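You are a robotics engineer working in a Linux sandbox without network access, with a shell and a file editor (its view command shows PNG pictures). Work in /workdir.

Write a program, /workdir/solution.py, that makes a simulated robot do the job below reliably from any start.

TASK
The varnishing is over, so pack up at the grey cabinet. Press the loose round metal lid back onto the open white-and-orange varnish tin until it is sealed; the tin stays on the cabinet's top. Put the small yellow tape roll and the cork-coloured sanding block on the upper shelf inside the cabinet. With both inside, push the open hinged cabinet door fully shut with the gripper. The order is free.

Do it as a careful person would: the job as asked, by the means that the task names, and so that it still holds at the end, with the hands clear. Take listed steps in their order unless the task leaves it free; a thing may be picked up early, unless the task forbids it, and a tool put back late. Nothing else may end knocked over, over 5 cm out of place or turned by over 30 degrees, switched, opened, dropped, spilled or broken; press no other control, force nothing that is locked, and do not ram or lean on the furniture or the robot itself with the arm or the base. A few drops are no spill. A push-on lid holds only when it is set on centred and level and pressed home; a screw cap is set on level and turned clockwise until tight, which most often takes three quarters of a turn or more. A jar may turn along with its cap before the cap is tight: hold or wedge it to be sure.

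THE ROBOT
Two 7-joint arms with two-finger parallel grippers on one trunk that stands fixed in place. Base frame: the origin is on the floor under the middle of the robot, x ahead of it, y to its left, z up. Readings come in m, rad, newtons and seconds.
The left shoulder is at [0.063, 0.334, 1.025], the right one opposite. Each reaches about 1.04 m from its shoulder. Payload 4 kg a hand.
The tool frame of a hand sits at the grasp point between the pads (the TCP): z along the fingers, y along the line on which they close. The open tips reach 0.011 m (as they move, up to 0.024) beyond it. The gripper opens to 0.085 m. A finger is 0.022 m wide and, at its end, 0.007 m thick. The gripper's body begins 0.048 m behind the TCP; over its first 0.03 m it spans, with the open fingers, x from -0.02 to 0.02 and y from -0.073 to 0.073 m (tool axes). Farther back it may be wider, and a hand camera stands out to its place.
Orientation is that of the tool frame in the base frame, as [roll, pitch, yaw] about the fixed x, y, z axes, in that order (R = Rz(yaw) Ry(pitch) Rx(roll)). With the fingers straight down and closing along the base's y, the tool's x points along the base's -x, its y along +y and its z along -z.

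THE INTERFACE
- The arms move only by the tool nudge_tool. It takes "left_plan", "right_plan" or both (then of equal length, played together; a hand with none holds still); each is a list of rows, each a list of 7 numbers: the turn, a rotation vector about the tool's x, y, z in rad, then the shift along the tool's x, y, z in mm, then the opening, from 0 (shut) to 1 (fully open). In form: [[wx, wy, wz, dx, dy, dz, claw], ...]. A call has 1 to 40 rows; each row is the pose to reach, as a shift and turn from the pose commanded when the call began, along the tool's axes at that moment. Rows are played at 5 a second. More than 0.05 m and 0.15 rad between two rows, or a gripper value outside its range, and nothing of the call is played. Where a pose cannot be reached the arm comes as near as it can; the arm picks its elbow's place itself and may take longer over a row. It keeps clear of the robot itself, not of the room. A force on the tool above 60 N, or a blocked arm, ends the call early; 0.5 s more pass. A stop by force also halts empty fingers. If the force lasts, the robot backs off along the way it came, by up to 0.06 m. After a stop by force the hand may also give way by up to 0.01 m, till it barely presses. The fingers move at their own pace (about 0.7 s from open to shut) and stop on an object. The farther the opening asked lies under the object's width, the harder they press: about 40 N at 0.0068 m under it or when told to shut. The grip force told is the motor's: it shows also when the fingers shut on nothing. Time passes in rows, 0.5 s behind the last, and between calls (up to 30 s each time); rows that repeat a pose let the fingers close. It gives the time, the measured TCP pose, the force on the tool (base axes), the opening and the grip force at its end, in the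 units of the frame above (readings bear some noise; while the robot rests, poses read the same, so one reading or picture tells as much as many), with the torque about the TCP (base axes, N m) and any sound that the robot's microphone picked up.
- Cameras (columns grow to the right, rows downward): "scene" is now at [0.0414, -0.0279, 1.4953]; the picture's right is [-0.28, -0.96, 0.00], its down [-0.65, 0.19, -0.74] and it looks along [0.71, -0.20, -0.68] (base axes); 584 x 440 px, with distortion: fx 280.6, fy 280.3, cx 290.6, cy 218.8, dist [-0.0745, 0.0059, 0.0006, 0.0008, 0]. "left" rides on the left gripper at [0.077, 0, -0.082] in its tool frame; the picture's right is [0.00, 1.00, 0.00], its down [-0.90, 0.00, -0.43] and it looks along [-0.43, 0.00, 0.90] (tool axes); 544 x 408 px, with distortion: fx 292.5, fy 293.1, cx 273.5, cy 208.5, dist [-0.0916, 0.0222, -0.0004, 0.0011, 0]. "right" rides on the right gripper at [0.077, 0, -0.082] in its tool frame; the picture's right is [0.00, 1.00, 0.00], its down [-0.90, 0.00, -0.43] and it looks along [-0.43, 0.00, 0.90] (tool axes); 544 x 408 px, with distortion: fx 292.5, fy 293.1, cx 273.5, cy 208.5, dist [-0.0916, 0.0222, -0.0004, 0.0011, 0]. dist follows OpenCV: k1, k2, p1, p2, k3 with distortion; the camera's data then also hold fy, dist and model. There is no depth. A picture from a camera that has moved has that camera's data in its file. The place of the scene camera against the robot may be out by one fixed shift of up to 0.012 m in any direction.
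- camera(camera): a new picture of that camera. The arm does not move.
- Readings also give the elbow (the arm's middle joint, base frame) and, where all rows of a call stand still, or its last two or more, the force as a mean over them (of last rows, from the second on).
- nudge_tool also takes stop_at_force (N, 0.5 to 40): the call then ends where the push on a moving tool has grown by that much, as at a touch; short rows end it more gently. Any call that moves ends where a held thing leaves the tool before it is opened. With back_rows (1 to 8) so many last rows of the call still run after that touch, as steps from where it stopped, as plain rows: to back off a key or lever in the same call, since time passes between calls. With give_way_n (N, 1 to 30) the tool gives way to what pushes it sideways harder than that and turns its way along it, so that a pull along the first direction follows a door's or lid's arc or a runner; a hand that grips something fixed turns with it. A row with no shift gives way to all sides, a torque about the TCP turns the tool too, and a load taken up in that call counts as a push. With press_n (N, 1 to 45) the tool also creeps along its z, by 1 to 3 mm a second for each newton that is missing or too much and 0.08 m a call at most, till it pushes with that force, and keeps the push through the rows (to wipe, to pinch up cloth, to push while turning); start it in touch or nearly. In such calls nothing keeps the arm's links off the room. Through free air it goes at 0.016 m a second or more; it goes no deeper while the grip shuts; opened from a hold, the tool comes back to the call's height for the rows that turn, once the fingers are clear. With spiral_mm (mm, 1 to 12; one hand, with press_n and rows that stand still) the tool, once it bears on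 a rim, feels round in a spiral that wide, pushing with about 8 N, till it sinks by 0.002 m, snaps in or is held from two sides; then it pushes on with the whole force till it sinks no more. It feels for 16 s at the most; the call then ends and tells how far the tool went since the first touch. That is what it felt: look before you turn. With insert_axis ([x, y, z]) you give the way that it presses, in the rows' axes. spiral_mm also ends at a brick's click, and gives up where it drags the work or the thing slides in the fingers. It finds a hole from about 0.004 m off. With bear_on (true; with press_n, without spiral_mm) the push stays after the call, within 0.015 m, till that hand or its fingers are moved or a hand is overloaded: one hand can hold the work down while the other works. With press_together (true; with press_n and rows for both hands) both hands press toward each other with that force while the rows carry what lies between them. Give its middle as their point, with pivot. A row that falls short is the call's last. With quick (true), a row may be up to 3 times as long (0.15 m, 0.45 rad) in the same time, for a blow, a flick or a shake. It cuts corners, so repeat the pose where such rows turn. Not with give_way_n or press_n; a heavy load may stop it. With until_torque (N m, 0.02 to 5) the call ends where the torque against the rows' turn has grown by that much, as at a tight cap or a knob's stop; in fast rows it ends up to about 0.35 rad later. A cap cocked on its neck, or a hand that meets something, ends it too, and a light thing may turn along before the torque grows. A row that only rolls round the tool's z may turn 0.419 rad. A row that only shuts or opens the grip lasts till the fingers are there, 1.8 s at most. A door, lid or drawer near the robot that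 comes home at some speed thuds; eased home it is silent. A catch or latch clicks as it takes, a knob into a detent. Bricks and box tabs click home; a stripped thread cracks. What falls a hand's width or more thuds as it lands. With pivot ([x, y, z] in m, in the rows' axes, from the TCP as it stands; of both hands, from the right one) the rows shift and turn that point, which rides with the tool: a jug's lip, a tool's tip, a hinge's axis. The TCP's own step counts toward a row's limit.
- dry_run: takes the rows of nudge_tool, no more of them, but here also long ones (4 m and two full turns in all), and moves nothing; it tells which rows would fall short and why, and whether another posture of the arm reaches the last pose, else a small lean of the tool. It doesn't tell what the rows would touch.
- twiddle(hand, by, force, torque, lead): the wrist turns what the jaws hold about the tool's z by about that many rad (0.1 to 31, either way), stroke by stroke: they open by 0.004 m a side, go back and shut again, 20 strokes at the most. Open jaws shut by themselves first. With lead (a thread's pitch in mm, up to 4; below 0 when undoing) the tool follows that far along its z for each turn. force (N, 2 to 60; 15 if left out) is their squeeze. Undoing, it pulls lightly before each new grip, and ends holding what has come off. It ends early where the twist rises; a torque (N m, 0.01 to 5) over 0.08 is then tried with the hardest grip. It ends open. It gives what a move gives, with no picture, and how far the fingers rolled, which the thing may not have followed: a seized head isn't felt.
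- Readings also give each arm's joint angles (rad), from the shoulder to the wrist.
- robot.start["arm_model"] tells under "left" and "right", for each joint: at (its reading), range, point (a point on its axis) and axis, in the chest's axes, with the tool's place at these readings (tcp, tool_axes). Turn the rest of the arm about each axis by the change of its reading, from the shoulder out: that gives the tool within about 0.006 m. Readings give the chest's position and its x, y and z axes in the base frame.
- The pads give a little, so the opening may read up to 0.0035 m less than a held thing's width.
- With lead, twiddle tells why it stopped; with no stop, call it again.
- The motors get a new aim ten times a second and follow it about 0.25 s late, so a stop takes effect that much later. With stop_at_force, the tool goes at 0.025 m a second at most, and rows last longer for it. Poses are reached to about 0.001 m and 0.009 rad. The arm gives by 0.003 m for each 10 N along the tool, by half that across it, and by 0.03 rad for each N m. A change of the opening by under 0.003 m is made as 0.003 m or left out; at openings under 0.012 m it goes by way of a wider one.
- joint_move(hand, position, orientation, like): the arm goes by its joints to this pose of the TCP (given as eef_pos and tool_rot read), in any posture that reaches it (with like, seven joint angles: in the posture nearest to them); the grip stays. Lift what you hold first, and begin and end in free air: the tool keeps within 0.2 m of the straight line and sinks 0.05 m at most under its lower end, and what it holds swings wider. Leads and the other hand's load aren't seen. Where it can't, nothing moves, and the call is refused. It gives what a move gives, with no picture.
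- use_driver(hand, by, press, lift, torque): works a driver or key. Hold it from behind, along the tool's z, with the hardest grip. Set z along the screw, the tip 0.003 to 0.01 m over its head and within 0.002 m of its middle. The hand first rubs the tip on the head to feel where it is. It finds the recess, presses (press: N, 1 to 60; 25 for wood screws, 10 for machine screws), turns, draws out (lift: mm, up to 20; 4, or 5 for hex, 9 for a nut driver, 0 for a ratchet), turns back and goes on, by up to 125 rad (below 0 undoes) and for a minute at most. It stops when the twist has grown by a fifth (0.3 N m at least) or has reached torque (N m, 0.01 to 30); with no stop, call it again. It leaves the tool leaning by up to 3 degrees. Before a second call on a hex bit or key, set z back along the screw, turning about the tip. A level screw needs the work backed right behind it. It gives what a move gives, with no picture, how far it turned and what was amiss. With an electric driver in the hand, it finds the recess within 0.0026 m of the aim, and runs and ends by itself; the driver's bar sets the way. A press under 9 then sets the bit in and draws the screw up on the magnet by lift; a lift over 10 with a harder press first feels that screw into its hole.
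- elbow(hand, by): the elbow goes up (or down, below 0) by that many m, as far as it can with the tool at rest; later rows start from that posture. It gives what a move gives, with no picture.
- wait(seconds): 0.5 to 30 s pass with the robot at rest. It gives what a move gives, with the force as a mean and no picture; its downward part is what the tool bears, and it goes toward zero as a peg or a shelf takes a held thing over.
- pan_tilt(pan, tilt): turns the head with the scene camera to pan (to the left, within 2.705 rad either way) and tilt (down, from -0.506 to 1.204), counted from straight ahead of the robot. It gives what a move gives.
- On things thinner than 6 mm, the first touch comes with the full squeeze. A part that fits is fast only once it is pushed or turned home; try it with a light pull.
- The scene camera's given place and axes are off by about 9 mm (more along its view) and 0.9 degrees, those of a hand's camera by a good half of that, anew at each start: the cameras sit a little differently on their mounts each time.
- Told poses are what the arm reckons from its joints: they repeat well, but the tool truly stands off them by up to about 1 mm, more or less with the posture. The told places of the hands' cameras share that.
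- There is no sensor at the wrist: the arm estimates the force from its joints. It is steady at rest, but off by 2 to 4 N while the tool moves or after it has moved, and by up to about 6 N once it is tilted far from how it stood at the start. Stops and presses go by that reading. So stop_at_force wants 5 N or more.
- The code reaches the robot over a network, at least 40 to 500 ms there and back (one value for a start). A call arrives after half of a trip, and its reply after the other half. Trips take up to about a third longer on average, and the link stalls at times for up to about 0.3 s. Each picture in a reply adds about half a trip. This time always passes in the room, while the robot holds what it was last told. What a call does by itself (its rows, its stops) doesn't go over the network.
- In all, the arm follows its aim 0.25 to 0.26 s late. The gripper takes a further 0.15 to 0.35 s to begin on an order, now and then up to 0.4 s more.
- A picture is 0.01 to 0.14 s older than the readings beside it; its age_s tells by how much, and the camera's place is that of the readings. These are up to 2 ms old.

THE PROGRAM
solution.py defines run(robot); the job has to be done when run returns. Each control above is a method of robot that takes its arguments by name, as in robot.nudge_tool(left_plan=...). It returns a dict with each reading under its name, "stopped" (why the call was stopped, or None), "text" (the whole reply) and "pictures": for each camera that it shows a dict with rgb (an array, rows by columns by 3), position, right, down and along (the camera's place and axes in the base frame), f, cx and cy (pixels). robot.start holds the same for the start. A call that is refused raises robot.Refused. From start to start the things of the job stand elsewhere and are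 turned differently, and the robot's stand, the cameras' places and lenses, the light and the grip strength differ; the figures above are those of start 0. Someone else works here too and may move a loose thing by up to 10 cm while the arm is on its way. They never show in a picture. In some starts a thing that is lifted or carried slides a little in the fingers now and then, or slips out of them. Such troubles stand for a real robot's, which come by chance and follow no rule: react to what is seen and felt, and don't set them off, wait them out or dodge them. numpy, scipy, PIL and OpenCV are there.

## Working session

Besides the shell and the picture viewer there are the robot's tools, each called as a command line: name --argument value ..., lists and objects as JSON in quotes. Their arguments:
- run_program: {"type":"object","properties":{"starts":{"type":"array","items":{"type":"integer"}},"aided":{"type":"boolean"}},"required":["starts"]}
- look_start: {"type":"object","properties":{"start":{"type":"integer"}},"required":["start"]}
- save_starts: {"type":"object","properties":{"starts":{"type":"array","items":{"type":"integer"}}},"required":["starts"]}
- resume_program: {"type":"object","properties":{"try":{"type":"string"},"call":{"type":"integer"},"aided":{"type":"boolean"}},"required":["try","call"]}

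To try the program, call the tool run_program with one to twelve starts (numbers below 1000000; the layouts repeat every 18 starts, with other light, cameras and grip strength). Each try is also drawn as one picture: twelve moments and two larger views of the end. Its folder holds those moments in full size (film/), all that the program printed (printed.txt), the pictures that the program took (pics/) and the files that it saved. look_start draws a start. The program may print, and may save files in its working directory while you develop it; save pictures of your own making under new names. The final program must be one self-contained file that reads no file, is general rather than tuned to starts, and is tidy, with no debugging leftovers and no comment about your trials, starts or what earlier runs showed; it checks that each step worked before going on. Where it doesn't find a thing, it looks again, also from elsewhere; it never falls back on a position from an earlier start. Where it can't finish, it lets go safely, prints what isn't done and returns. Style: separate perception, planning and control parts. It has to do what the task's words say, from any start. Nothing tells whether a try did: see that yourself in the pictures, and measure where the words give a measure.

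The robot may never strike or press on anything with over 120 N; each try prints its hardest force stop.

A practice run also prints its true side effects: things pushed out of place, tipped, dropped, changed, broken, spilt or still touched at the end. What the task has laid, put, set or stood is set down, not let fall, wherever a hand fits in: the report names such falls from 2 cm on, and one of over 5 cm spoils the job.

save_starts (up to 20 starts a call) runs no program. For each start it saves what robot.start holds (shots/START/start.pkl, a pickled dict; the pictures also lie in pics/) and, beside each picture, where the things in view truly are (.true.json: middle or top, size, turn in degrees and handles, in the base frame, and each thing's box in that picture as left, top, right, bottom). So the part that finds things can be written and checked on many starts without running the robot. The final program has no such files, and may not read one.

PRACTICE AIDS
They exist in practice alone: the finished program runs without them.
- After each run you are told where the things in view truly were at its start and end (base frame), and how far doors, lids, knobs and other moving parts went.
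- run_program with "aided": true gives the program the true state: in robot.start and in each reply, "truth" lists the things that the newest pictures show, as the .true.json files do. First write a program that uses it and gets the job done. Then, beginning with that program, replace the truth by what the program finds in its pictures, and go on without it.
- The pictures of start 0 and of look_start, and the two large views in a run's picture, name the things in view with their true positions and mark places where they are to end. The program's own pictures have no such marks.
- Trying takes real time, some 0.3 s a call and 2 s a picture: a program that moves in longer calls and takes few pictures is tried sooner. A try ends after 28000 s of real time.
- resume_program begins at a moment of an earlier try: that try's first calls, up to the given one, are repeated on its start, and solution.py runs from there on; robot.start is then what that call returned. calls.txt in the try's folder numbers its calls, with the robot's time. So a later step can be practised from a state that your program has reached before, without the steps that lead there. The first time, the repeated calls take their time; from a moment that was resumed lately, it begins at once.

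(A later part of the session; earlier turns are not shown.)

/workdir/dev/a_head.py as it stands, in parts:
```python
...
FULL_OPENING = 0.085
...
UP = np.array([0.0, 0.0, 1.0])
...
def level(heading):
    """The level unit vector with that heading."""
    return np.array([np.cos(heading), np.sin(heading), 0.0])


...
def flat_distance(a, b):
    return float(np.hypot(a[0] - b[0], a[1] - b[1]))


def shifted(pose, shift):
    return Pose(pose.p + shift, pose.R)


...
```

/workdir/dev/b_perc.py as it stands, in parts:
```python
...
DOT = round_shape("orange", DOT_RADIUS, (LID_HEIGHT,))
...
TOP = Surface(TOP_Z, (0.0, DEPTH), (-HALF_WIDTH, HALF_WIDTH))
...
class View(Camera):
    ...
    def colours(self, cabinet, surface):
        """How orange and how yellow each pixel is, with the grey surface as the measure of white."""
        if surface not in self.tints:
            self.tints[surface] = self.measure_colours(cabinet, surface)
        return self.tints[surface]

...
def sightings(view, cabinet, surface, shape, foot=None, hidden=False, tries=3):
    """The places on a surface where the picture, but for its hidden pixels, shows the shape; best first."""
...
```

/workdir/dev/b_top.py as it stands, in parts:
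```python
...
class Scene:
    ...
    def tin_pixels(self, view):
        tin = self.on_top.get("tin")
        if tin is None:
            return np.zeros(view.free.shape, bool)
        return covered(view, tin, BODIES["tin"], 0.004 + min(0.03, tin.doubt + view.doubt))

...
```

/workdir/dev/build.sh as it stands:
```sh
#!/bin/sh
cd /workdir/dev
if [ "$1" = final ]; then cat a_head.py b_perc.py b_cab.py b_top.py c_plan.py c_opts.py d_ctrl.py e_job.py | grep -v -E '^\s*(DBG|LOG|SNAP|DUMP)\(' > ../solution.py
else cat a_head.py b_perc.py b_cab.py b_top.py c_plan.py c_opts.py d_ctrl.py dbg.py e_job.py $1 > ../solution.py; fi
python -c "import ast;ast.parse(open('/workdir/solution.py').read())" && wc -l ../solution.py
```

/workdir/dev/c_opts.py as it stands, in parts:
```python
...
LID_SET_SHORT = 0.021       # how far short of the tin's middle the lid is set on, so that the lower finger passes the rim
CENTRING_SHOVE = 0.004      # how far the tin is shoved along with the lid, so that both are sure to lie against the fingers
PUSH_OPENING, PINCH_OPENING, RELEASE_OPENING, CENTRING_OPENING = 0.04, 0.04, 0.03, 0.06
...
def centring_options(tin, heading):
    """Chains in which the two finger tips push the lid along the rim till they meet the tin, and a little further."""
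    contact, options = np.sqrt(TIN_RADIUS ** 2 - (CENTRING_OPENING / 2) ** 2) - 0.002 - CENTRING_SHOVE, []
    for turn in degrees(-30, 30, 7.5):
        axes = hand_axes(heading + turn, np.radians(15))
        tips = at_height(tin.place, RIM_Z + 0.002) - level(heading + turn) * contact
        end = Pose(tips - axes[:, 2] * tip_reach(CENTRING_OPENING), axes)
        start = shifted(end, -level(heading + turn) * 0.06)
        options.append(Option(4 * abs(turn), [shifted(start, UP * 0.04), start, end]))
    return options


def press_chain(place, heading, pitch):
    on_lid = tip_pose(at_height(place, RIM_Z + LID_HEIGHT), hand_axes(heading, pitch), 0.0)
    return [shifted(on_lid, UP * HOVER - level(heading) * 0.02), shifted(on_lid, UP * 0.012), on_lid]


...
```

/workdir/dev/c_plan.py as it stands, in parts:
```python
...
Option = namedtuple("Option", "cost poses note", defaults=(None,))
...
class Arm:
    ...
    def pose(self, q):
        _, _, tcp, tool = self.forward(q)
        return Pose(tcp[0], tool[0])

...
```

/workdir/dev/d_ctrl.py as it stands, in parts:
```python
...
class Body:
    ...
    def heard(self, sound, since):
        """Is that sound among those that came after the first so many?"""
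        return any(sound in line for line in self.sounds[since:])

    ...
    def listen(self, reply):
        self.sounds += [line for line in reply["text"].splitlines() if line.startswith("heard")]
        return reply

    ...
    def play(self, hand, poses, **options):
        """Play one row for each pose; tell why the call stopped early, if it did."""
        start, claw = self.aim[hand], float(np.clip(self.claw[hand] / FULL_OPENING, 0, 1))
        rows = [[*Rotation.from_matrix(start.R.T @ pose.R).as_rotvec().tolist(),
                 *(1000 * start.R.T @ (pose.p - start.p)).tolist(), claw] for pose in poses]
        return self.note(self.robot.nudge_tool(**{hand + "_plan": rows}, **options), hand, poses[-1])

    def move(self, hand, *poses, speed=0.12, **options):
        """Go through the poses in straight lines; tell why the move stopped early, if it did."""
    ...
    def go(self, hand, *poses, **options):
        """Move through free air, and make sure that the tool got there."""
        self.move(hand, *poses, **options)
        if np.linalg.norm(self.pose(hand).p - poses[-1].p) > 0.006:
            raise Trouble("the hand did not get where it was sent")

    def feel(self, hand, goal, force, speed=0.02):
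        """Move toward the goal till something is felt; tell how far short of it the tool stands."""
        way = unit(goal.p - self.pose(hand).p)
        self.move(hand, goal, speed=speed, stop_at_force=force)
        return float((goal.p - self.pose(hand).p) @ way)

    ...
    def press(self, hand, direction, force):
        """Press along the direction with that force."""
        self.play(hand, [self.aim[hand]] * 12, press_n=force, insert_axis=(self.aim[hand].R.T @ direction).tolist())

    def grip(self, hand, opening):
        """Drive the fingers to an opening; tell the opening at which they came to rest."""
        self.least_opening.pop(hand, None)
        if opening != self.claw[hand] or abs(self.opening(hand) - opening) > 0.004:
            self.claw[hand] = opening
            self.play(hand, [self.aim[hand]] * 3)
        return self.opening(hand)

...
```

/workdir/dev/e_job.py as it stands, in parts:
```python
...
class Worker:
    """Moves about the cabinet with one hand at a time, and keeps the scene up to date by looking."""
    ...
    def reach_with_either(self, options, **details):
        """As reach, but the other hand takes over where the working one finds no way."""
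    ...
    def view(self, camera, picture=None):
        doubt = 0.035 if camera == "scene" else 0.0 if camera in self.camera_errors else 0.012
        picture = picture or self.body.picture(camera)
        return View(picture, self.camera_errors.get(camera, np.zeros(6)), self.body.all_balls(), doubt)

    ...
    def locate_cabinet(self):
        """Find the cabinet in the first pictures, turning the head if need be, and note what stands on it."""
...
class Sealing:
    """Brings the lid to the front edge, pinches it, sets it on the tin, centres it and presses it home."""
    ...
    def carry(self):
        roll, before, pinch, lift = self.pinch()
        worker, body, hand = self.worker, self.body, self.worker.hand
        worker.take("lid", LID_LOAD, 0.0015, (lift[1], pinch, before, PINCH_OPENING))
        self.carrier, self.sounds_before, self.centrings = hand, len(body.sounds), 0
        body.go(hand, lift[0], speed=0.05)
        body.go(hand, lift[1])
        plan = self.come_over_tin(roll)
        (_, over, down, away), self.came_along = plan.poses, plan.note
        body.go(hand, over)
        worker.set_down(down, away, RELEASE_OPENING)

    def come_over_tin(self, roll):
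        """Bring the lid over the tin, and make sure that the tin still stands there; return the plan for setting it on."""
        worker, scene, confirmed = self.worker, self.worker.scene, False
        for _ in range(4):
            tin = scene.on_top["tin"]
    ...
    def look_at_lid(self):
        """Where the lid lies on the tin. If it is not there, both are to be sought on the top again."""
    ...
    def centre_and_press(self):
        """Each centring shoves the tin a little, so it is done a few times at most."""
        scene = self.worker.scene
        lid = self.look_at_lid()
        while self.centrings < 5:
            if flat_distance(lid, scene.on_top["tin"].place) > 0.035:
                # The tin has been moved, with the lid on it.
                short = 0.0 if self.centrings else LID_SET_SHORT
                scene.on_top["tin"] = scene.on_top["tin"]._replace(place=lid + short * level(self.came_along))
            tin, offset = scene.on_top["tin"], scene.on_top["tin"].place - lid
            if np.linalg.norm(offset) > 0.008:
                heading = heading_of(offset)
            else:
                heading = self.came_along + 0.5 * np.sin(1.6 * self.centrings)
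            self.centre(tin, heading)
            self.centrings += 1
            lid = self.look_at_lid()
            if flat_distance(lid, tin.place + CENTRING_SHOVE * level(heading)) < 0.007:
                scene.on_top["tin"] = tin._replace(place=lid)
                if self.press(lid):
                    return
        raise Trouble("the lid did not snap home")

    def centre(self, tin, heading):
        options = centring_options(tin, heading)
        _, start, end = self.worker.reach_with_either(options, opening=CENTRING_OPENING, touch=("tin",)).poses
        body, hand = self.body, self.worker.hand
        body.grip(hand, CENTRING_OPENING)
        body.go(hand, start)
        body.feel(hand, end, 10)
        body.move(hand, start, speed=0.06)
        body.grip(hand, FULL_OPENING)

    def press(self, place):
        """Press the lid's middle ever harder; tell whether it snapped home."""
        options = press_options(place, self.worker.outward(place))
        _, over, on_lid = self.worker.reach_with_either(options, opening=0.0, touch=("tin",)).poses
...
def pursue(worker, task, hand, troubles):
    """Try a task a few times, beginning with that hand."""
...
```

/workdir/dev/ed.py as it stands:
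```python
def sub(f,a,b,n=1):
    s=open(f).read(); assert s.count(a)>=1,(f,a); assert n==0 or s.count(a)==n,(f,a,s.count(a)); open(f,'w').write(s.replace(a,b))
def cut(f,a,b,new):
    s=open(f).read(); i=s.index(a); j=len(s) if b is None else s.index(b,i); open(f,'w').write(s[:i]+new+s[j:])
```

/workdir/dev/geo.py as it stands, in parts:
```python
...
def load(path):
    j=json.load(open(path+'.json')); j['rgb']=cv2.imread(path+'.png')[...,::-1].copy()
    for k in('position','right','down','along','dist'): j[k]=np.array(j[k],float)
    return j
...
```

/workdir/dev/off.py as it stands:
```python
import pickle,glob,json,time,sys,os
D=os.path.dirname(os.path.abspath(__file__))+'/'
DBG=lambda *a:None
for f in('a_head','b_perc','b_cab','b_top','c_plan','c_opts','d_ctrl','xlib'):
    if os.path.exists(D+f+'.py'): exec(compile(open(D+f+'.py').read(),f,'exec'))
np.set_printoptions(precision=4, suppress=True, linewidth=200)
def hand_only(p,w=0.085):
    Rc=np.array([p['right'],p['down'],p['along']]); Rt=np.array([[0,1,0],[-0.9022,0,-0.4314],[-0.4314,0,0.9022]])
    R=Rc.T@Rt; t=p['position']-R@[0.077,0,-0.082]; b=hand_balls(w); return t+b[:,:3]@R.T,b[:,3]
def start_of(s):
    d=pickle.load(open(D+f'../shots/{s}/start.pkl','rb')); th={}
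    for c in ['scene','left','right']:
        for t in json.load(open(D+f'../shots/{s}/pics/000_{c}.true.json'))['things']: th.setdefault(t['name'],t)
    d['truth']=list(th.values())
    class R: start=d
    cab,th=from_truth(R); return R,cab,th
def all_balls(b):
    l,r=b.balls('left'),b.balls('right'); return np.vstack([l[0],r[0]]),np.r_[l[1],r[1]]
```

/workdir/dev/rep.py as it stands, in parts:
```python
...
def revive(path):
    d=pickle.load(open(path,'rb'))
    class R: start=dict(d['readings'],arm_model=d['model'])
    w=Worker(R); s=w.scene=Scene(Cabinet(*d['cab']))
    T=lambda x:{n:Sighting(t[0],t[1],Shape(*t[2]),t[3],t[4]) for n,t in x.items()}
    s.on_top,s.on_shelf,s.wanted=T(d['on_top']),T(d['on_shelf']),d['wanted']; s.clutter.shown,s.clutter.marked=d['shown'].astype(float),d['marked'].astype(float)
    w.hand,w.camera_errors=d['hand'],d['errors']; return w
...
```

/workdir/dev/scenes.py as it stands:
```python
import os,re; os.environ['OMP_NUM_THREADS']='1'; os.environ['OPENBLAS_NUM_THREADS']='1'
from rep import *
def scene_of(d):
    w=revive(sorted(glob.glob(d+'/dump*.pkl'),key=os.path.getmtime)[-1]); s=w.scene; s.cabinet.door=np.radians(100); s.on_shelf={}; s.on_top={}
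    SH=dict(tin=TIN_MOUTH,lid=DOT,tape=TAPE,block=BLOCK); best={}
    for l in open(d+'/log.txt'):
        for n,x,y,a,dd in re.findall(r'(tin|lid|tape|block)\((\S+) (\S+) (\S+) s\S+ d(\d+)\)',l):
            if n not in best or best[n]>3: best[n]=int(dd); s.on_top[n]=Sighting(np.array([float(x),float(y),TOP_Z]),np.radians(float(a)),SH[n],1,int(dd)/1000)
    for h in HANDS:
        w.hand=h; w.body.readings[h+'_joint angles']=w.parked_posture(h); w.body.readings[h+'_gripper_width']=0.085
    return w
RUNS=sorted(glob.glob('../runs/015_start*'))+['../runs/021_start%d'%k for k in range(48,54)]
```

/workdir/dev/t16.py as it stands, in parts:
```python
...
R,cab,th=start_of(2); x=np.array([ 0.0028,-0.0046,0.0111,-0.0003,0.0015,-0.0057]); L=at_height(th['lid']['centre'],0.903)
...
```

```bash
cd /workdir/dev; cat xlib.py; cat t31.py; cat rep.py; cat /workdir/runs/027_start39/pics/067_right.json
```

```text
A=np.radians
class X:
    def __init__(s,robot,cab,things):
        s.b=Body(robot); s.cab=cab; s.things=things
    def planner(s,h,opening=None,**kw):
        o='left' if h=='right' else 'right'
        return Planner(s.b.arms[h],s.b.posture(h),s.b.balls(o),furniture(s.cab)+s.things,s.b.opening(h) if opening is None else opening,**kw)
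    def goto(s,h,options,opening=None,touch=(),load=()):
        t=time.process_time(); plans=s.planner(h,opening,touch=touch,load=load).plans(options); t1=time.process_time()
        for pl in plans[:5]:
            r=s.planner(h,load=load).route(pl.first)
            if r is not None:
                DBG('plan',len(plans),round(pl.cost,2),pl.note,pl.first,'route',len(r),'cpu',round(t1-t,2),round(time.process_time()-t1,2))
                s.b.travel(h,r); DBG('   posture off',s.b.posture(h)-pl.first); return pl
        raise Trouble('no plan %d'%len(plans))
    def truth(s,cam='scene',names=('lid','wood varnish tin')):
        s.b.picture(cam)
        out={t['name']:t for t in s.b.truth}
        for n in names:
            if n in out: DBG('TRUTH',n,out[n]['centre'],'tilt',out[n]['tilt'],out[n]['foot_top_z'],out[n]['yaw'],{k:v for k,v in out[n].items() if k not in('name','centre','tilt','foot_top_z','yaw','size','box')})
        return out
def tip_pose(point,R,opening=0.0):
    "pose whose lowest finger-tip edge is at the point"
    low=R@np.array([-FINGER_WIDTH/2*np.sign(R[2,0]),0,tip_reach(opening)])
    return Pose(point-low,R)
def from_truth(robot,extra=()):
    th={t['name']:t for t in list(robot.start['truth'])+list(extra)}
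    d=th['right grey cabinet door']; p=np.array(d['pivot']); c=np.array(d['centre'])
    a=np.round(np.degrees(wrap(heading_of(c-p)-np.arctan2(-0.022,-0.173)))/15)*15
    cab=Cabinet(*(p+0.349*level(A(a+90)))[:2],A(a),A(100))
    return cab,th
def solids_of(cab,th):
    return [drum('tin',th['wood varnish tin']['centre'],0.053,0.9,1.017),Solid('block',np.array(th['sanding block']['centre']),BLOCK_SIZE/2,A(th['sanding block']['yaw'])),Solid('back',cab.place([0.33,0,0.94]),np.array([0.11,0.36,0.045]),cab.yaw)]
def pointing(target,heading,pitch,dist,roll=0):
    R=hand_axes(heading,pitch,roll); return Pose(np.array(target)-R[:,2]*dist,R)
from scenes import *
from multiprocessing import Pool
import io,contextlib,rep
def job(d):
    w=scene_of(d); s=w.scene; w.hand='right'; buf=io.StringIO(); rep._LOGF[:]=[buf]
    for n in('tape','block'):
        th=s.on_top[n]; th=s.on_top[n]=th._replace(shape=dict(tape=TAPE,block=BLOCK)[n]); sh=Shelving(w,n)
        for k in range(3):
            t=time.time()
            try: c,direct=sh.choose_carry(s.on_top[n])
            except NoWay: print('NOWAY',n,file=buf); break
            t1=time.time(); r=w.planner(c.hand).route(c.take.first)
            print('   t%.0f approach'%(t1-t),r and len(r),'t%.0f'%(time.time()-t1),file=buf)
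            if direct: s.on_shelf[n]=Sighting(*c.put.note,th.shape,doubt=0.005); del s.on_top[n]; break
            s.on_top[n]=Sighting(*c.put.note,th.shape,doubt=0.002); sh.stagings+=1
    s.cabinet.door=0; l=s.cabinet.local(s.on_top['lid'].place); s.on_top['lid']=s.on_top['lid']._replace(place=s.cabinet.place([LID_AT_EDGE,l[1],TOP_Z]))
    try: c=Sealing(w).choose_carry(); r=w.planner(c.hand).route(c.take.first); print('   approach',r and len(r),file=buf)
    except NoWay: print('NOWAY lid',file=buf)
    out=re.sub(r'np.float64|array|[()]','',buf.getvalue()); out=re.sub(r'(\.\d\d)\d+',r'\1',out)
    print('##',d[-2:]); print('\n'.join(l for l in out.split('\n') if not l.startswith('carry') or 'None' in l or ' lid ' in l).replace('\n   ',' '),end='',flush=True)
if __name__=='__main__': Pool(2).map(job,RUNS,1)
from off import *
exec(compile(open(D+'dbg.py').read().replace("if not _LOGF: _LOGF.append(open('log.txt','w'))","if not _LOGF: _LOGF.append(sys.stdout)"),'dbg','exec'))
exec(compile(open(D+'e_job.py').read(),'e_job','exec'))
def revive(path):
    d=pickle.load(open(path,'rb'))
    class R: start=dict(d['readings'],arm_model=d['model'])
    w=Worker(R); s=w.scene=Scene(Cabinet(*d['cab']))
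    T=lambda x:{n:Sighting(t[0],t[1],Shape(*t[2]),t[3],t[4]) for n,t in x.items()}
    s.on_top,s.on_shelf,s.wanted=T(d['on_top']),T(d['on_shelf']),d['wanted']; s.clutter.shown,s.clutter.marked=d['shown'].astype(float),d['marked'].astype(float)
    w.hand,w.camera_errors=d['hand'],d['errors']; return w
def clutter_image(w):
    cl=w.scene.clutter; F=cl.filled(); H=(F*(np.arange(F.shape[2])+1)).max(2)
    im=cv2.applyColorMap((H*23).astype('u1')[::-1,::-1],cv2.COLORMAP_JET); im[(cl.shown.max(2)<0.3)[::-1,::-1]]//=2; im=cv2.resize(im,None,fx=6,fy=6,interpolation=0)
    px=lambda p:(int(im.shape[1]-((w.scene.cabinet.local(p)[1]+HALF_WIDTH)/0.008+.5)*6),int(im.shape[0]-(w.scene.cabinet.local(p)[0]/0.008+.5)*6))
    for n,t in w.scene.on_top.items():
        sh=BODIES.get(n,t.shape)
        pts=circle(t.place,sh.half[0],np.linspace(0,6.3,30)) if n!='block' else t.place+(np.array([[1,1,0],[1,-1,0],[-1,-1,0],[-1,1,0]])*np.r_[sh.half,0])@about_z(t.yaw).T
        cv2.polylines(im,[np.array([px(p) for p in pts])],True,(255,255,255))
    return im
{"position": [0.4807, -0.2406, 1.2003], "right": [0.2168, -0.9762, -0.0079], "down": [-0.9217, -0.202, -0.3313], "along": [0.3218, 0.079, -0.9435], "f": 292.5, "cx": 273.5, "cy": 208.5, "fy": 293.1, "dist": [-0.0916, 0.0222, -0.0004, 0.0011, 0], "model": "radial", "age_s": 0.052}
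```

```bash
cd /workdir/dev; cat off.py; cat > t32.py <<'E'
from rep import *
import json
w=revive('/workdir/runs/027_start39/dump1.pkl')
p=json.load(open('/workdir/runs/027_start39/pics/067_right.json')); p['rgb']=cv2.imread('/workdir/runs/027_start39/pics/067_right.png')[...,::-1]
v=w.view('right',p)
print([(s.place,s.score,s.doubt) for s in sightings(v,w.scene.cabinet,TOP,DOT,hidden=w.scene.tin_pixels(v),tries=6)])
c=v.colours(w.scene.cabinet,TOP)
print(p['rgb'][143,272],c['orange'][143,272],c['yellow'][143,272], p['rgb'][100,180], p['rgb'][60,520],p['rgb'][10,380])
cv2.imwrite('/tmp/o.png',np.hstack([c['orange']*255,c['yellow']*255,v.free*255]))
E
python t32.py
```

```text
import pickle,glob,json,time,sys,os
D=os.path.dirname(os.path.abspath(__file__))+'/'
DBG=lambda *a:None
for f in('a_head','b_perc','b_cab','b_top','c_plan','c_opts','d_ctrl','xlib'):
    if os.path.exists(D+f+'.py'): exec(compile(open(D+f+'.py').read(),f,'exec'))
np.set_printoptions(precision=4, suppress=True, linewidth=200)
def hand_only(p,w=0.085):
    Rc=np.array([p['right'],p['down'],p['along']]); Rt=np.array([[0,1,0],[-0.9022,0,-0.4314],[-0.4314,0,0.9022]])
    R=Rc.T@Rt; t=p['position']-R@[0.077,0,-0.082]; b=hand_balls(w); return t+b[:,:3]@R.T,b[:,3]
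def start_of(s):
    d=pickle.load(open(D+f'../shots/{s}/start.pkl','rb')); th={}
    for c in ['scene','left','right']:
        for t in json.load(open(D+f'../shots/{s}/pics/000_{c}.true.json'))['things']: th.setdefault(t['name'],t)
    d['truth']=list(th.values())
    class R: start=d
    cab,th=from_truth(R); return R,cab,th
def all_balls(b):
    l,r=b.balls('left'),b.balls('right'); return np.vstack([l[0],r[0]]),np.r_[l[1],r[1]]
[(array([ 0.6618, -0.2002,  0.9   ]), np.float64(0.6286231884057971), np.float64(0.0032602624145902795)), (array([ 0.6512, -0.099 ,  0.9   ]), np.float64(0.501002004008016), np.float64(0.0036723971427934203)), (array([ 0.6464, -0.068 ,  0.9   ]), np.float64(0.48035363457760316), np.float64(0.003897529023017842)), (array([ 0.7372, -0.0523,  0.9   ]), np.float64(0.42214532871972316), np.float64(0.005091826275741802)), (array([ 0.7385, -0.0784,  0.9   ]), np.float64(0.40676117775354415), np.float64(0.004856754276001512))]
[255 236 144] 0.40383285 0.59616715 [255 255 207] [254 190 100] [214 188  38][ WARN:0@1.153] global loadsave.cpp:1063 imwrite_ Unsupported depth image for selected encoder is fallbacked to CV_8U.
```

```bash
cd /workdir/dev; cp e_job.py e_job_029.py; cat > /tmp/e.py <<'E'
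from ed import *
sub('c_opts.py','CENTRING_SHOVE = 0.004      # how far the tin is shoved along with the lid, so that both are sure to lie against the fingers',
 'CENTRING_SHOVE = 0.011      # how far the tin is shoved along with the lid, so that both are sure to lie against the fingers')
sub('c_opts.py','''        start = shifted(end, -level(heading + turn) * 0.06)
        options.append(Option(4 * abs(turn), [shifted(start, UP * 0.04), start, end]))''','''        start = shifted(end, -level(heading + turn) * (0.056 + CENTRING_SHOVE))
        options.append(Option(4 * abs(turn), [shifted(start, UP * 0.04), start, end],
                              tin.place + level(heading + turn) * CENTRING_SHOVE))''')
sub('c_opts.py','shifted(on_lid, UP * 0.012), on_lid]','shifted(on_lid, UP * 0.003), on_lid]')
sub('e_job.py','while self.centrings < 5:','while self.centrings < 4:')
sub('e_job.py','''            self.centre(tin, heading)
            self.centrings += 1
            lid = self.look_at_lid()
            if flat_distance(lid, tin.place + CENTRING_SHOVE * level(heading)) < 0.007:
                scene.on_top["tin"] = tin._replace(place=lid)
''','''            shoved_to = self.centre(tin, heading)
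            self.centrings += 1
            lid = self.look_at_lid()
            if flat_distance(lid, shoved_to) < 0.008:
                scene.on_top["tin"] = tin._replace(place=lid)
''')
sub('e_job.py','''        options = centring_options(tin, heading)
        _, start, end = self.worker.reach_with_either(options, opening=CENTRING_OPENING, touch=("tin",)).poses
        body, hand = self.body, self.worker.hand
''','''        """Push lid and tin together with both finger tips; tell where they should stand then."""
        plan = self.worker.reach_with_either(centring_options(tin, heading), opening=CENTRING_OPENING, touch=("tin",))
        body, hand, (_, start, end) = self.body, self.worker.hand, plan.poses
''')
sub('e_job.py','''        body.move(hand, start, speed=0.06)
        body.grip(hand, FULL_OPENING)

    def press(self, place):
        """Press the lid's middle ever harder; tell whether it snapped home."""''','''        body.move(hand, start, speed=0.06)
        body.grip(hand, FULL_OPENING)
        return plan.note

    def press(self, place):
        """Press the lid's middle ever harder, without letting up; tell whether it snapped home."""''')
sub('e_job.py','''        body.go(hand, over)
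        if abs(body.feel(hand, shifted(on_lid, -UP * 0.008), 5, speed=0.012) - 0.008) < 0.005:
            for force in (26, 35, 43):
                body.press(hand, -UP, force)
                if body.heard("snap", self.sounds_before):
                    break
''','''        body.go(hand, over, speed=0.05)
        for force in (26, 35, 43):
            body.press(hand, -UP, force)
            if body.heard("snap", self.sounds_before) or body.pose(hand).p[2] < on_lid.p[2] - 0.015:
                break
''')
sub('d_ctrl.py','''        """Press along the direction with that force."""
        self.play(hand, [self.aim[hand]] * 12, press_n=force, insert_axis=(self.aim[hand].R.T @ direction).tolist())''','''        """Press along the direction with that force, and keep it up till the hand's next move."""
        aim = self.aim[hand]
        self.play(hand, [aim] * 12, press_n=force, insert_axis=(aim.R.T @ direction).tolist(), bear_on=True)''')
E
PYTHONPATH=. python /tmp/e.py; cat c_plan.py | sed -n 95,316p
cat > x3.py <<'E'

def _truth(self,tag):
    r=self.body.robot.camera(camera=self.worker.hand); self.body.listen(r)
    t={x['name'][:3]:x for x in r['truth'] if x['name'] in('lid','wood varnish tin')}
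    print(tag, 'unseen' if len(t)<2 else ((1000*(np.array(t['lid']['centre'])-t['woo']['centre']))[:2].round().tolist(), t['woo']['centre'][:2], t['woo']['tilt'], t['lid']['foot_top_z']), len(self.body.sounds)-self.sounds_before)
_c,_p=Sealing.centre,Sealing.press
def _centre(self,tin,heading):
    _truth(self,'set'); r=_c(self,tin,heading); _truth(self,'centred'); print('  expected',r); return r
def _press(self,place):
    print('  seen',place); r=_p(self,place); _truth(self,'pressed'); return r
Sealing.centre,Sealing.press=_centre,_press
def run(robot):
    worker=Worker(robot); worker.locate_cabinet()
    pursue(worker,Sealing(worker),'right',(Trouble,robot.Refused))
E
./build.sh x3.py
```

```text
UPPER_ARM_BALLS, WRIST_BALLS = 6, 3


class Arm:
    """One arm's kinematics, for many postures at once."""

    def __init__(self, model, chest):
        self.at = np.array(model["at"])
        self.low, self.high = np.array(model["range"]).T
        self.point = np.array(model["point"]) + chest
        self.axis = np.array([unit(axis) for axis in model["axis"]])
        self.tcp = np.array(model["tcp"]) + chest
        self.tool = Rotation.from_matrix(np.array(model["tool_axes"]).T).as_matrix()
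        self.shoulder = self.point[1]

    def forward(self, q):
        """The joints' points and axes, the TCP and the tool's axes for each posture."""
        q = np.atleast_2d(q)
        turn, shift = np.tile(np.eye(3), (len(q), 1, 1)), np.zeros((len(q), 3))
        points, axes = np.empty((2, len(q), 7, 3))
        for j in range(7):
            points[:, j], axes[:, j] = turn @ self.point[j] + shift, turn @ self.axis[j]
            turn = turn @ Rotation.from_rotvec(np.outer(q[:, j] - self.at[j], self.axis[j])).as_matrix()
            shift = points[:, j] - turn @ self.point[j]
        return points, axes, turn @ self.tcp + shift, turn @ self.tool

    def pose(self, q):
        _, _, tcp, tool = self.forward(q)
        return Pose(tcp[0], tool[0])

    def converge(self, q, p, R, rounds):
        """Lead each posture to its pose by the least joint motion; also tell which ones got there."""
        q = np.array(np.atleast_2d(q), float)
        for done in range(rounds + 1):
            points, axes, tcp, tool = self.forward(q)
            miss = np.hstack([p - tcp, 0.3 * Rotation.from_matrix(R @ tool.transpose(0, 2, 1)).as_rotvec()])
            if done == rounds:
                return q, np.linalg.norm(miss, axis=1) < 1e-3
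            back = np.concatenate([np.cross(axes, tcp[:, None] - points), 0.3 * axes], axis=2)
            step = (back @ np.linalg.solve(back.transpose(0, 2, 1) @ back + 1e-4 * np.eye(6), miss[..., None]))[..., 0]
            step *= np.minimum(1, 0.6 / (np.abs(step).max(axis=1, keepdims=True) + 1e-9))
            q = np.clip(q + step, self.low, self.high)

    def balls(self, q, in_hand):
        """Middles and radii of the balls that fill the links, then of those given in the tool frame."""
        points, _, tcp, tool = self.forward(q)
        links = np.stack([points[:, a] + (points[:, b] - points[:, a]) * t for a, b, t, _ in LINK_BALLS], axis=1)
        hand = tcp[:, None] + in_hand[:, :3] @ tool.transpose(0, 2, 1)
        return np.concatenate([links, hand], axis=1), np.r_[[ball[3] for ball in LINK_BALLS], in_hand[:, 3]]


class Planner:
    """Finds postures and routes for one arm among solids and beside the other arm.

    touch names the solids that the fingers and the load may meet; load holds balls in the tool frame.
    """

    def __init__(self, arm, posture, other_balls, solids, opening, touch=(), load=()):
        self.arm, self.posture, self.other = arm, np.array(posture), other_balls
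        self.solids, self.touch = solids, touch
        self.in_hand = np.vstack([np.reshape(load, (-1, 4)), hand_balls(opening)])
        self.touching = len(load) + FINGER_BALLS
        self.random = np.random.default_rng(0)

    def hand_gaps(self, middles):
        """The least distance from the hand's balls to each solid."""
        firsts = [self.touching if solid.name in self.touch else 0 for solid in self.solids]
        return np.stack([(solid.distance(middles[..., first:, :]) - self.in_hand[first:, 3]).min(axis=-1)
                         for solid, first in zip(self.solids, firsts)], axis=-1)

    def gaps(self, q):
        """For each posture: the hand's gaps to the solids, and the gaps of the links and toward the robot itself."""
        middles, radii = self.arm.balls(q, self.in_hand)
        count = len(LINK_BALLS)
        gaps = [solid.distance(middles[:, 1:count]) - radii[1:count] for solid in self.solids]
        column = drum("column", self.arm.shoulder, 0.06, 0.70, self.arm.shoulder[2])
        far = count - WRIST_BALLS
        gaps += [solid.distance(middles) - radii for solid in TRUNK]
        gaps.append(column.distance(middles[:, far:]) - radii[far:])
        gaps.append(ball_gaps(middles[:, far:], radii[far:], middles[:, :UPPER_ARM_BALLS], radii[:UPPER_ARM_BALLS]))
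        gaps.append(ball_gaps(middles, radii, *self.other) - 0.01)
        return self.hand_gaps(middles[:, count:]), np.column_stack([gap.min(axis=1) for gap in gaps])

    def plans(self, options, margin=0.004, seeds=24, most=40):
        """Plans for the options, best first. An option is a chain of poses that the tool follows in straight lines."""
        if not options:
            return []
        legs = range(len(options[0].poses) - 1)
        counts = [max(steps_needed(o.poses[k], o.poses[k + 1], 0.02, 0.1) for o in options) for k in legs]
        chains = [[o.poses[0]] + [pose for k in legs for pose in between(o.poses[k], o.poses[k + 1], counts[k])]
                  for o in options]
        p = np.array([[pose.p for pose in chain] for chain in chains])
        R = np.array([[pose.R for pose in chain] for chain in chains])
        hand_room = self.hand_gaps(p[:, :, None] + self.in_hand[:, :3] @ R.transpose(0, 1, 3, 2)).min(axis=(1, 2))
        stretch = np.linalg.norm(p - 0.31 * R[..., 2] - self.arm.shoulder, axis=2)
        cost = np.array([o.cost for o in options]) + 60 * np.maximum(0, margin + 0.012 - hand_room)
        usable = np.flatnonzero((hand_room >= margin) & (stretch.max(axis=1) < 0.732) & (stretch.min(axis=1) > 0.24))
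        usable = usable[np.argsort(cost[usable])]
        for first in range(0, len(usable), most):
            which = np.repeat(usable[first:first + most], seeds)
            q = self.random.uniform(self.arm.low, self.arm.high, (len(which), 7))
            q[::seeds] = self.posture
            q, reached = self.arm.converge(q, p[which, 0], R[which, 0], 25)
            found = self.follow(q[reached], which[reached], p, R)
            plans = [Plan(cost[k] + strain, options[k].poses, options[k].note, a, b) for k, a, b, strain in found]
            if plans:
                return sorted(plans, key=lambda plan: plan.cost + effort(plan.first, self.posture))
        return []

    def follow(self, q, which, p, R):
        """Run the postures along their chains; return (chain, first posture, last posture, strain) for the good ones."""
        first, strain = q, np.zeros(len(q))
        for k in range(p.shape[1]):
            if not len(q):
                return []
            moved, good = self.arm.converge(q, p[which, k], R[which, k], 3)
            leap = np.abs(moved - q).max(axis=1)
            to_limit = np.minimum(moved - self.arm.low, self.arm.high - moved).min(axis=1)
            link_room = self.gaps(moved)[1].min(axis=1)
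            good &= (leap < 0.3) & (to_limit > 0.05) & (link_room > ARM_MARGIN)
            strain = np.max([strain, 25 * (0.05 - link_room), 4 * (0.3 - to_limit), 5 * (leap - 0.12),
                             2 * (0.5 - moved[:, 3]), 1.5 * (0.3 - np.abs(moved[:, 5]))], axis=0)
            q, first, which, strain = moved[good], first[good], which[good], strain[good]
        return list(zip(which, first, q, strain))

    def route(self, goal, start=None, sway=np.inf, known=()):
        """Postures to go through, each in a straight line of the joints, up to the goal; None if none are found.

        sway is how many times the steady carry's tilt and rise the tool may have; known are postures worth trying.
        """
        ends = np.array([self.posture if start is None else start, goal])
        gaps_at_ends, (_, _, end_points, (axes, _)) = np.hstack(self.gaps(ends)), self.arm.forward(ends)

        def steady(q):
            _, _, tcp, tool = self.arm.forward(q)
            tilt = np.arccos(np.clip(tool[:, 2] @ axes[2], -1, 1))
            return (tilt < sway * CARRY_TILT) & (tcp[:, 2] < end_points[:, 2].max() + sway * CARRY_RISE)

        def edge_clear(a, b, slope):
            # A gap that is narrow at either end may begin so, but has to widen with the slope.
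            q = np.linspace(a, b, int(np.abs(b - a).max() / 0.025) + 2)
            needed = (gaps_at_ends - 0.003 + slope * np.abs(q[:, None] - ends).max(axis=2, keepdims=True)).min(axis=1)
            return steady(q).all() and (np.hstack(self.gaps(q)) >= np.minimum(ROUTE_MARGIN, needed)).all()

        def improved(path, shift, shake, slope):
            q = self.detours(path, shift, shake, axes if np.isfinite(sway) else None)
            nodes = np.vstack([ends, path[1:-1], q[steady(q)][:140]])
            order = lazy_shortest_path(np.hstack([nodes, 3 * self.arm.forward(nodes)[2]]),
                                       lambda a, b: edge_clear(nodes[a], nodes[b], slope))
            return None if order is None else nodes[order]

        path = np.vstack([ends[0], *known[:-1], goal])
        if all(edge_clear(a, b, 0.03 if len(known) else 0.12) for a, b in zip(path, path[1:])):
            return list(path[1:])
        for shift, shake, slope in ((0.10, 0.1, 0.12), (0.18, 0.3, 0.08), (0.10, 0.6, 0.04), (0.10, 1.0, 0.03)):
            found = improved(path, shift, shake, slope)
            if found is not None:
                shorter = improved(found, 0.05, 0.15, slope) if len(found) > 3 else None
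                return list((found if shorter is None else shorter)[1:])
        return None

    def detours(self, path, shift, shake, axes, count=700):
        """Free postures round a path, with the joints shaken and the tool shifted by about so much.

        If axes are given, the tool is as level in them as in those axes.
        """
        along = self.random.uniform(-0.1, len(path) - 0.9, count)
        q = np.column_stack([np.interp(along, np.arange(len(path)), joint) for joint in path.T])
        q += self.random.normal(size=q.shape) * shake * self.random.uniform(0.3, 1.2, (count, 1))
        _, _, tcp, tool = self.arm.forward(q)
        if axes is not None:
            turn = tool @ axes.T
            yaw = np.arctan2(turn[:, 1, 0] - turn[:, 0, 1], turn[:, 0, 0] + turn[:, 1, 1])
            tool = Rotation.from_rotvec(np.outer(yaw, UP)).as_matrix() @ axes
        q = self.arm.converge(q, tcp + self.random.normal(size=tcp.shape) * shift, tool, 4)[0]
        q = q[((q > self.arm.low + 0.1) & (q < self.arm.high - 0.1)).all(axis=1)]
        return q[np.hstack(self.gaps(q)).min(axis=1) > ROUTE_MARGIN + 0.01]


def best_pair(takes, puts, posture):
    """Of the plans for taking a thing and those for putting it down, the two that go best together; and their cost."""
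    from_here = [take.cost + 0.3 * effort(posture, take.first) for take in takes]
    between_them = effort(np.array([take.last for take in takes])[:, None], np.array([put.first for put in puts]))
    costs = np.add.outer(from_here, [put.cost for put in puts]) + 2 * between_them
    take, put = np.unravel_index(costs.argmin(), costs.shape)
    return takes[take], puts[put], costs.min()


def effort(a, b):
    """What it costs to go from one posture to another."""
    return 0.35 * np.abs(a - b).max(axis=-1) + 0.08 * np.abs(a - b).sum(axis=-1)


def ball_gaps(middles, radii, other_middles, other_radii):
    """For each of the first balls, the gap to the nearest of the others."""
    squares = (middles ** 2).sum(-1)[..., None] + (other_middles ** 2).sum(-1)[..., None, :] \
        - 2 * middles @ np.swapaxes(other_middles, -1, -2)
    return (np.sqrt(np.maximum(squares, 0)) - other_radii).min(axis=-1) - radii


def lazy_shortest_path(nodes, edge_clear, checks=250):
    """The shortest path from node 0 to node 1, testing only edges that a shortest path would use."""
    weights = np.linalg.norm(nodes[:, None] - nodes, axis=2) ** 1.15 + 0.25
    passed = set()
    while checks > 0:
        lengths, before = dijkstra(weights, indices=0, return_predecessors=True)
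        if not np.isfinite(lengths[1]):
            return None
        path = [1]
        while path[0]:
            path.insert(0, before[path[0]])
        for a, b in zip(path, path[1:]):
            if (a, b) not in passed:
                checks -= 1
                if not edge_clear(a, b):
                    weights[a, b] = weights[b, a] = np.inf
                    break
                passed.add((a, b))
        else:
            return path
    return None

2093 ../solution.py
```

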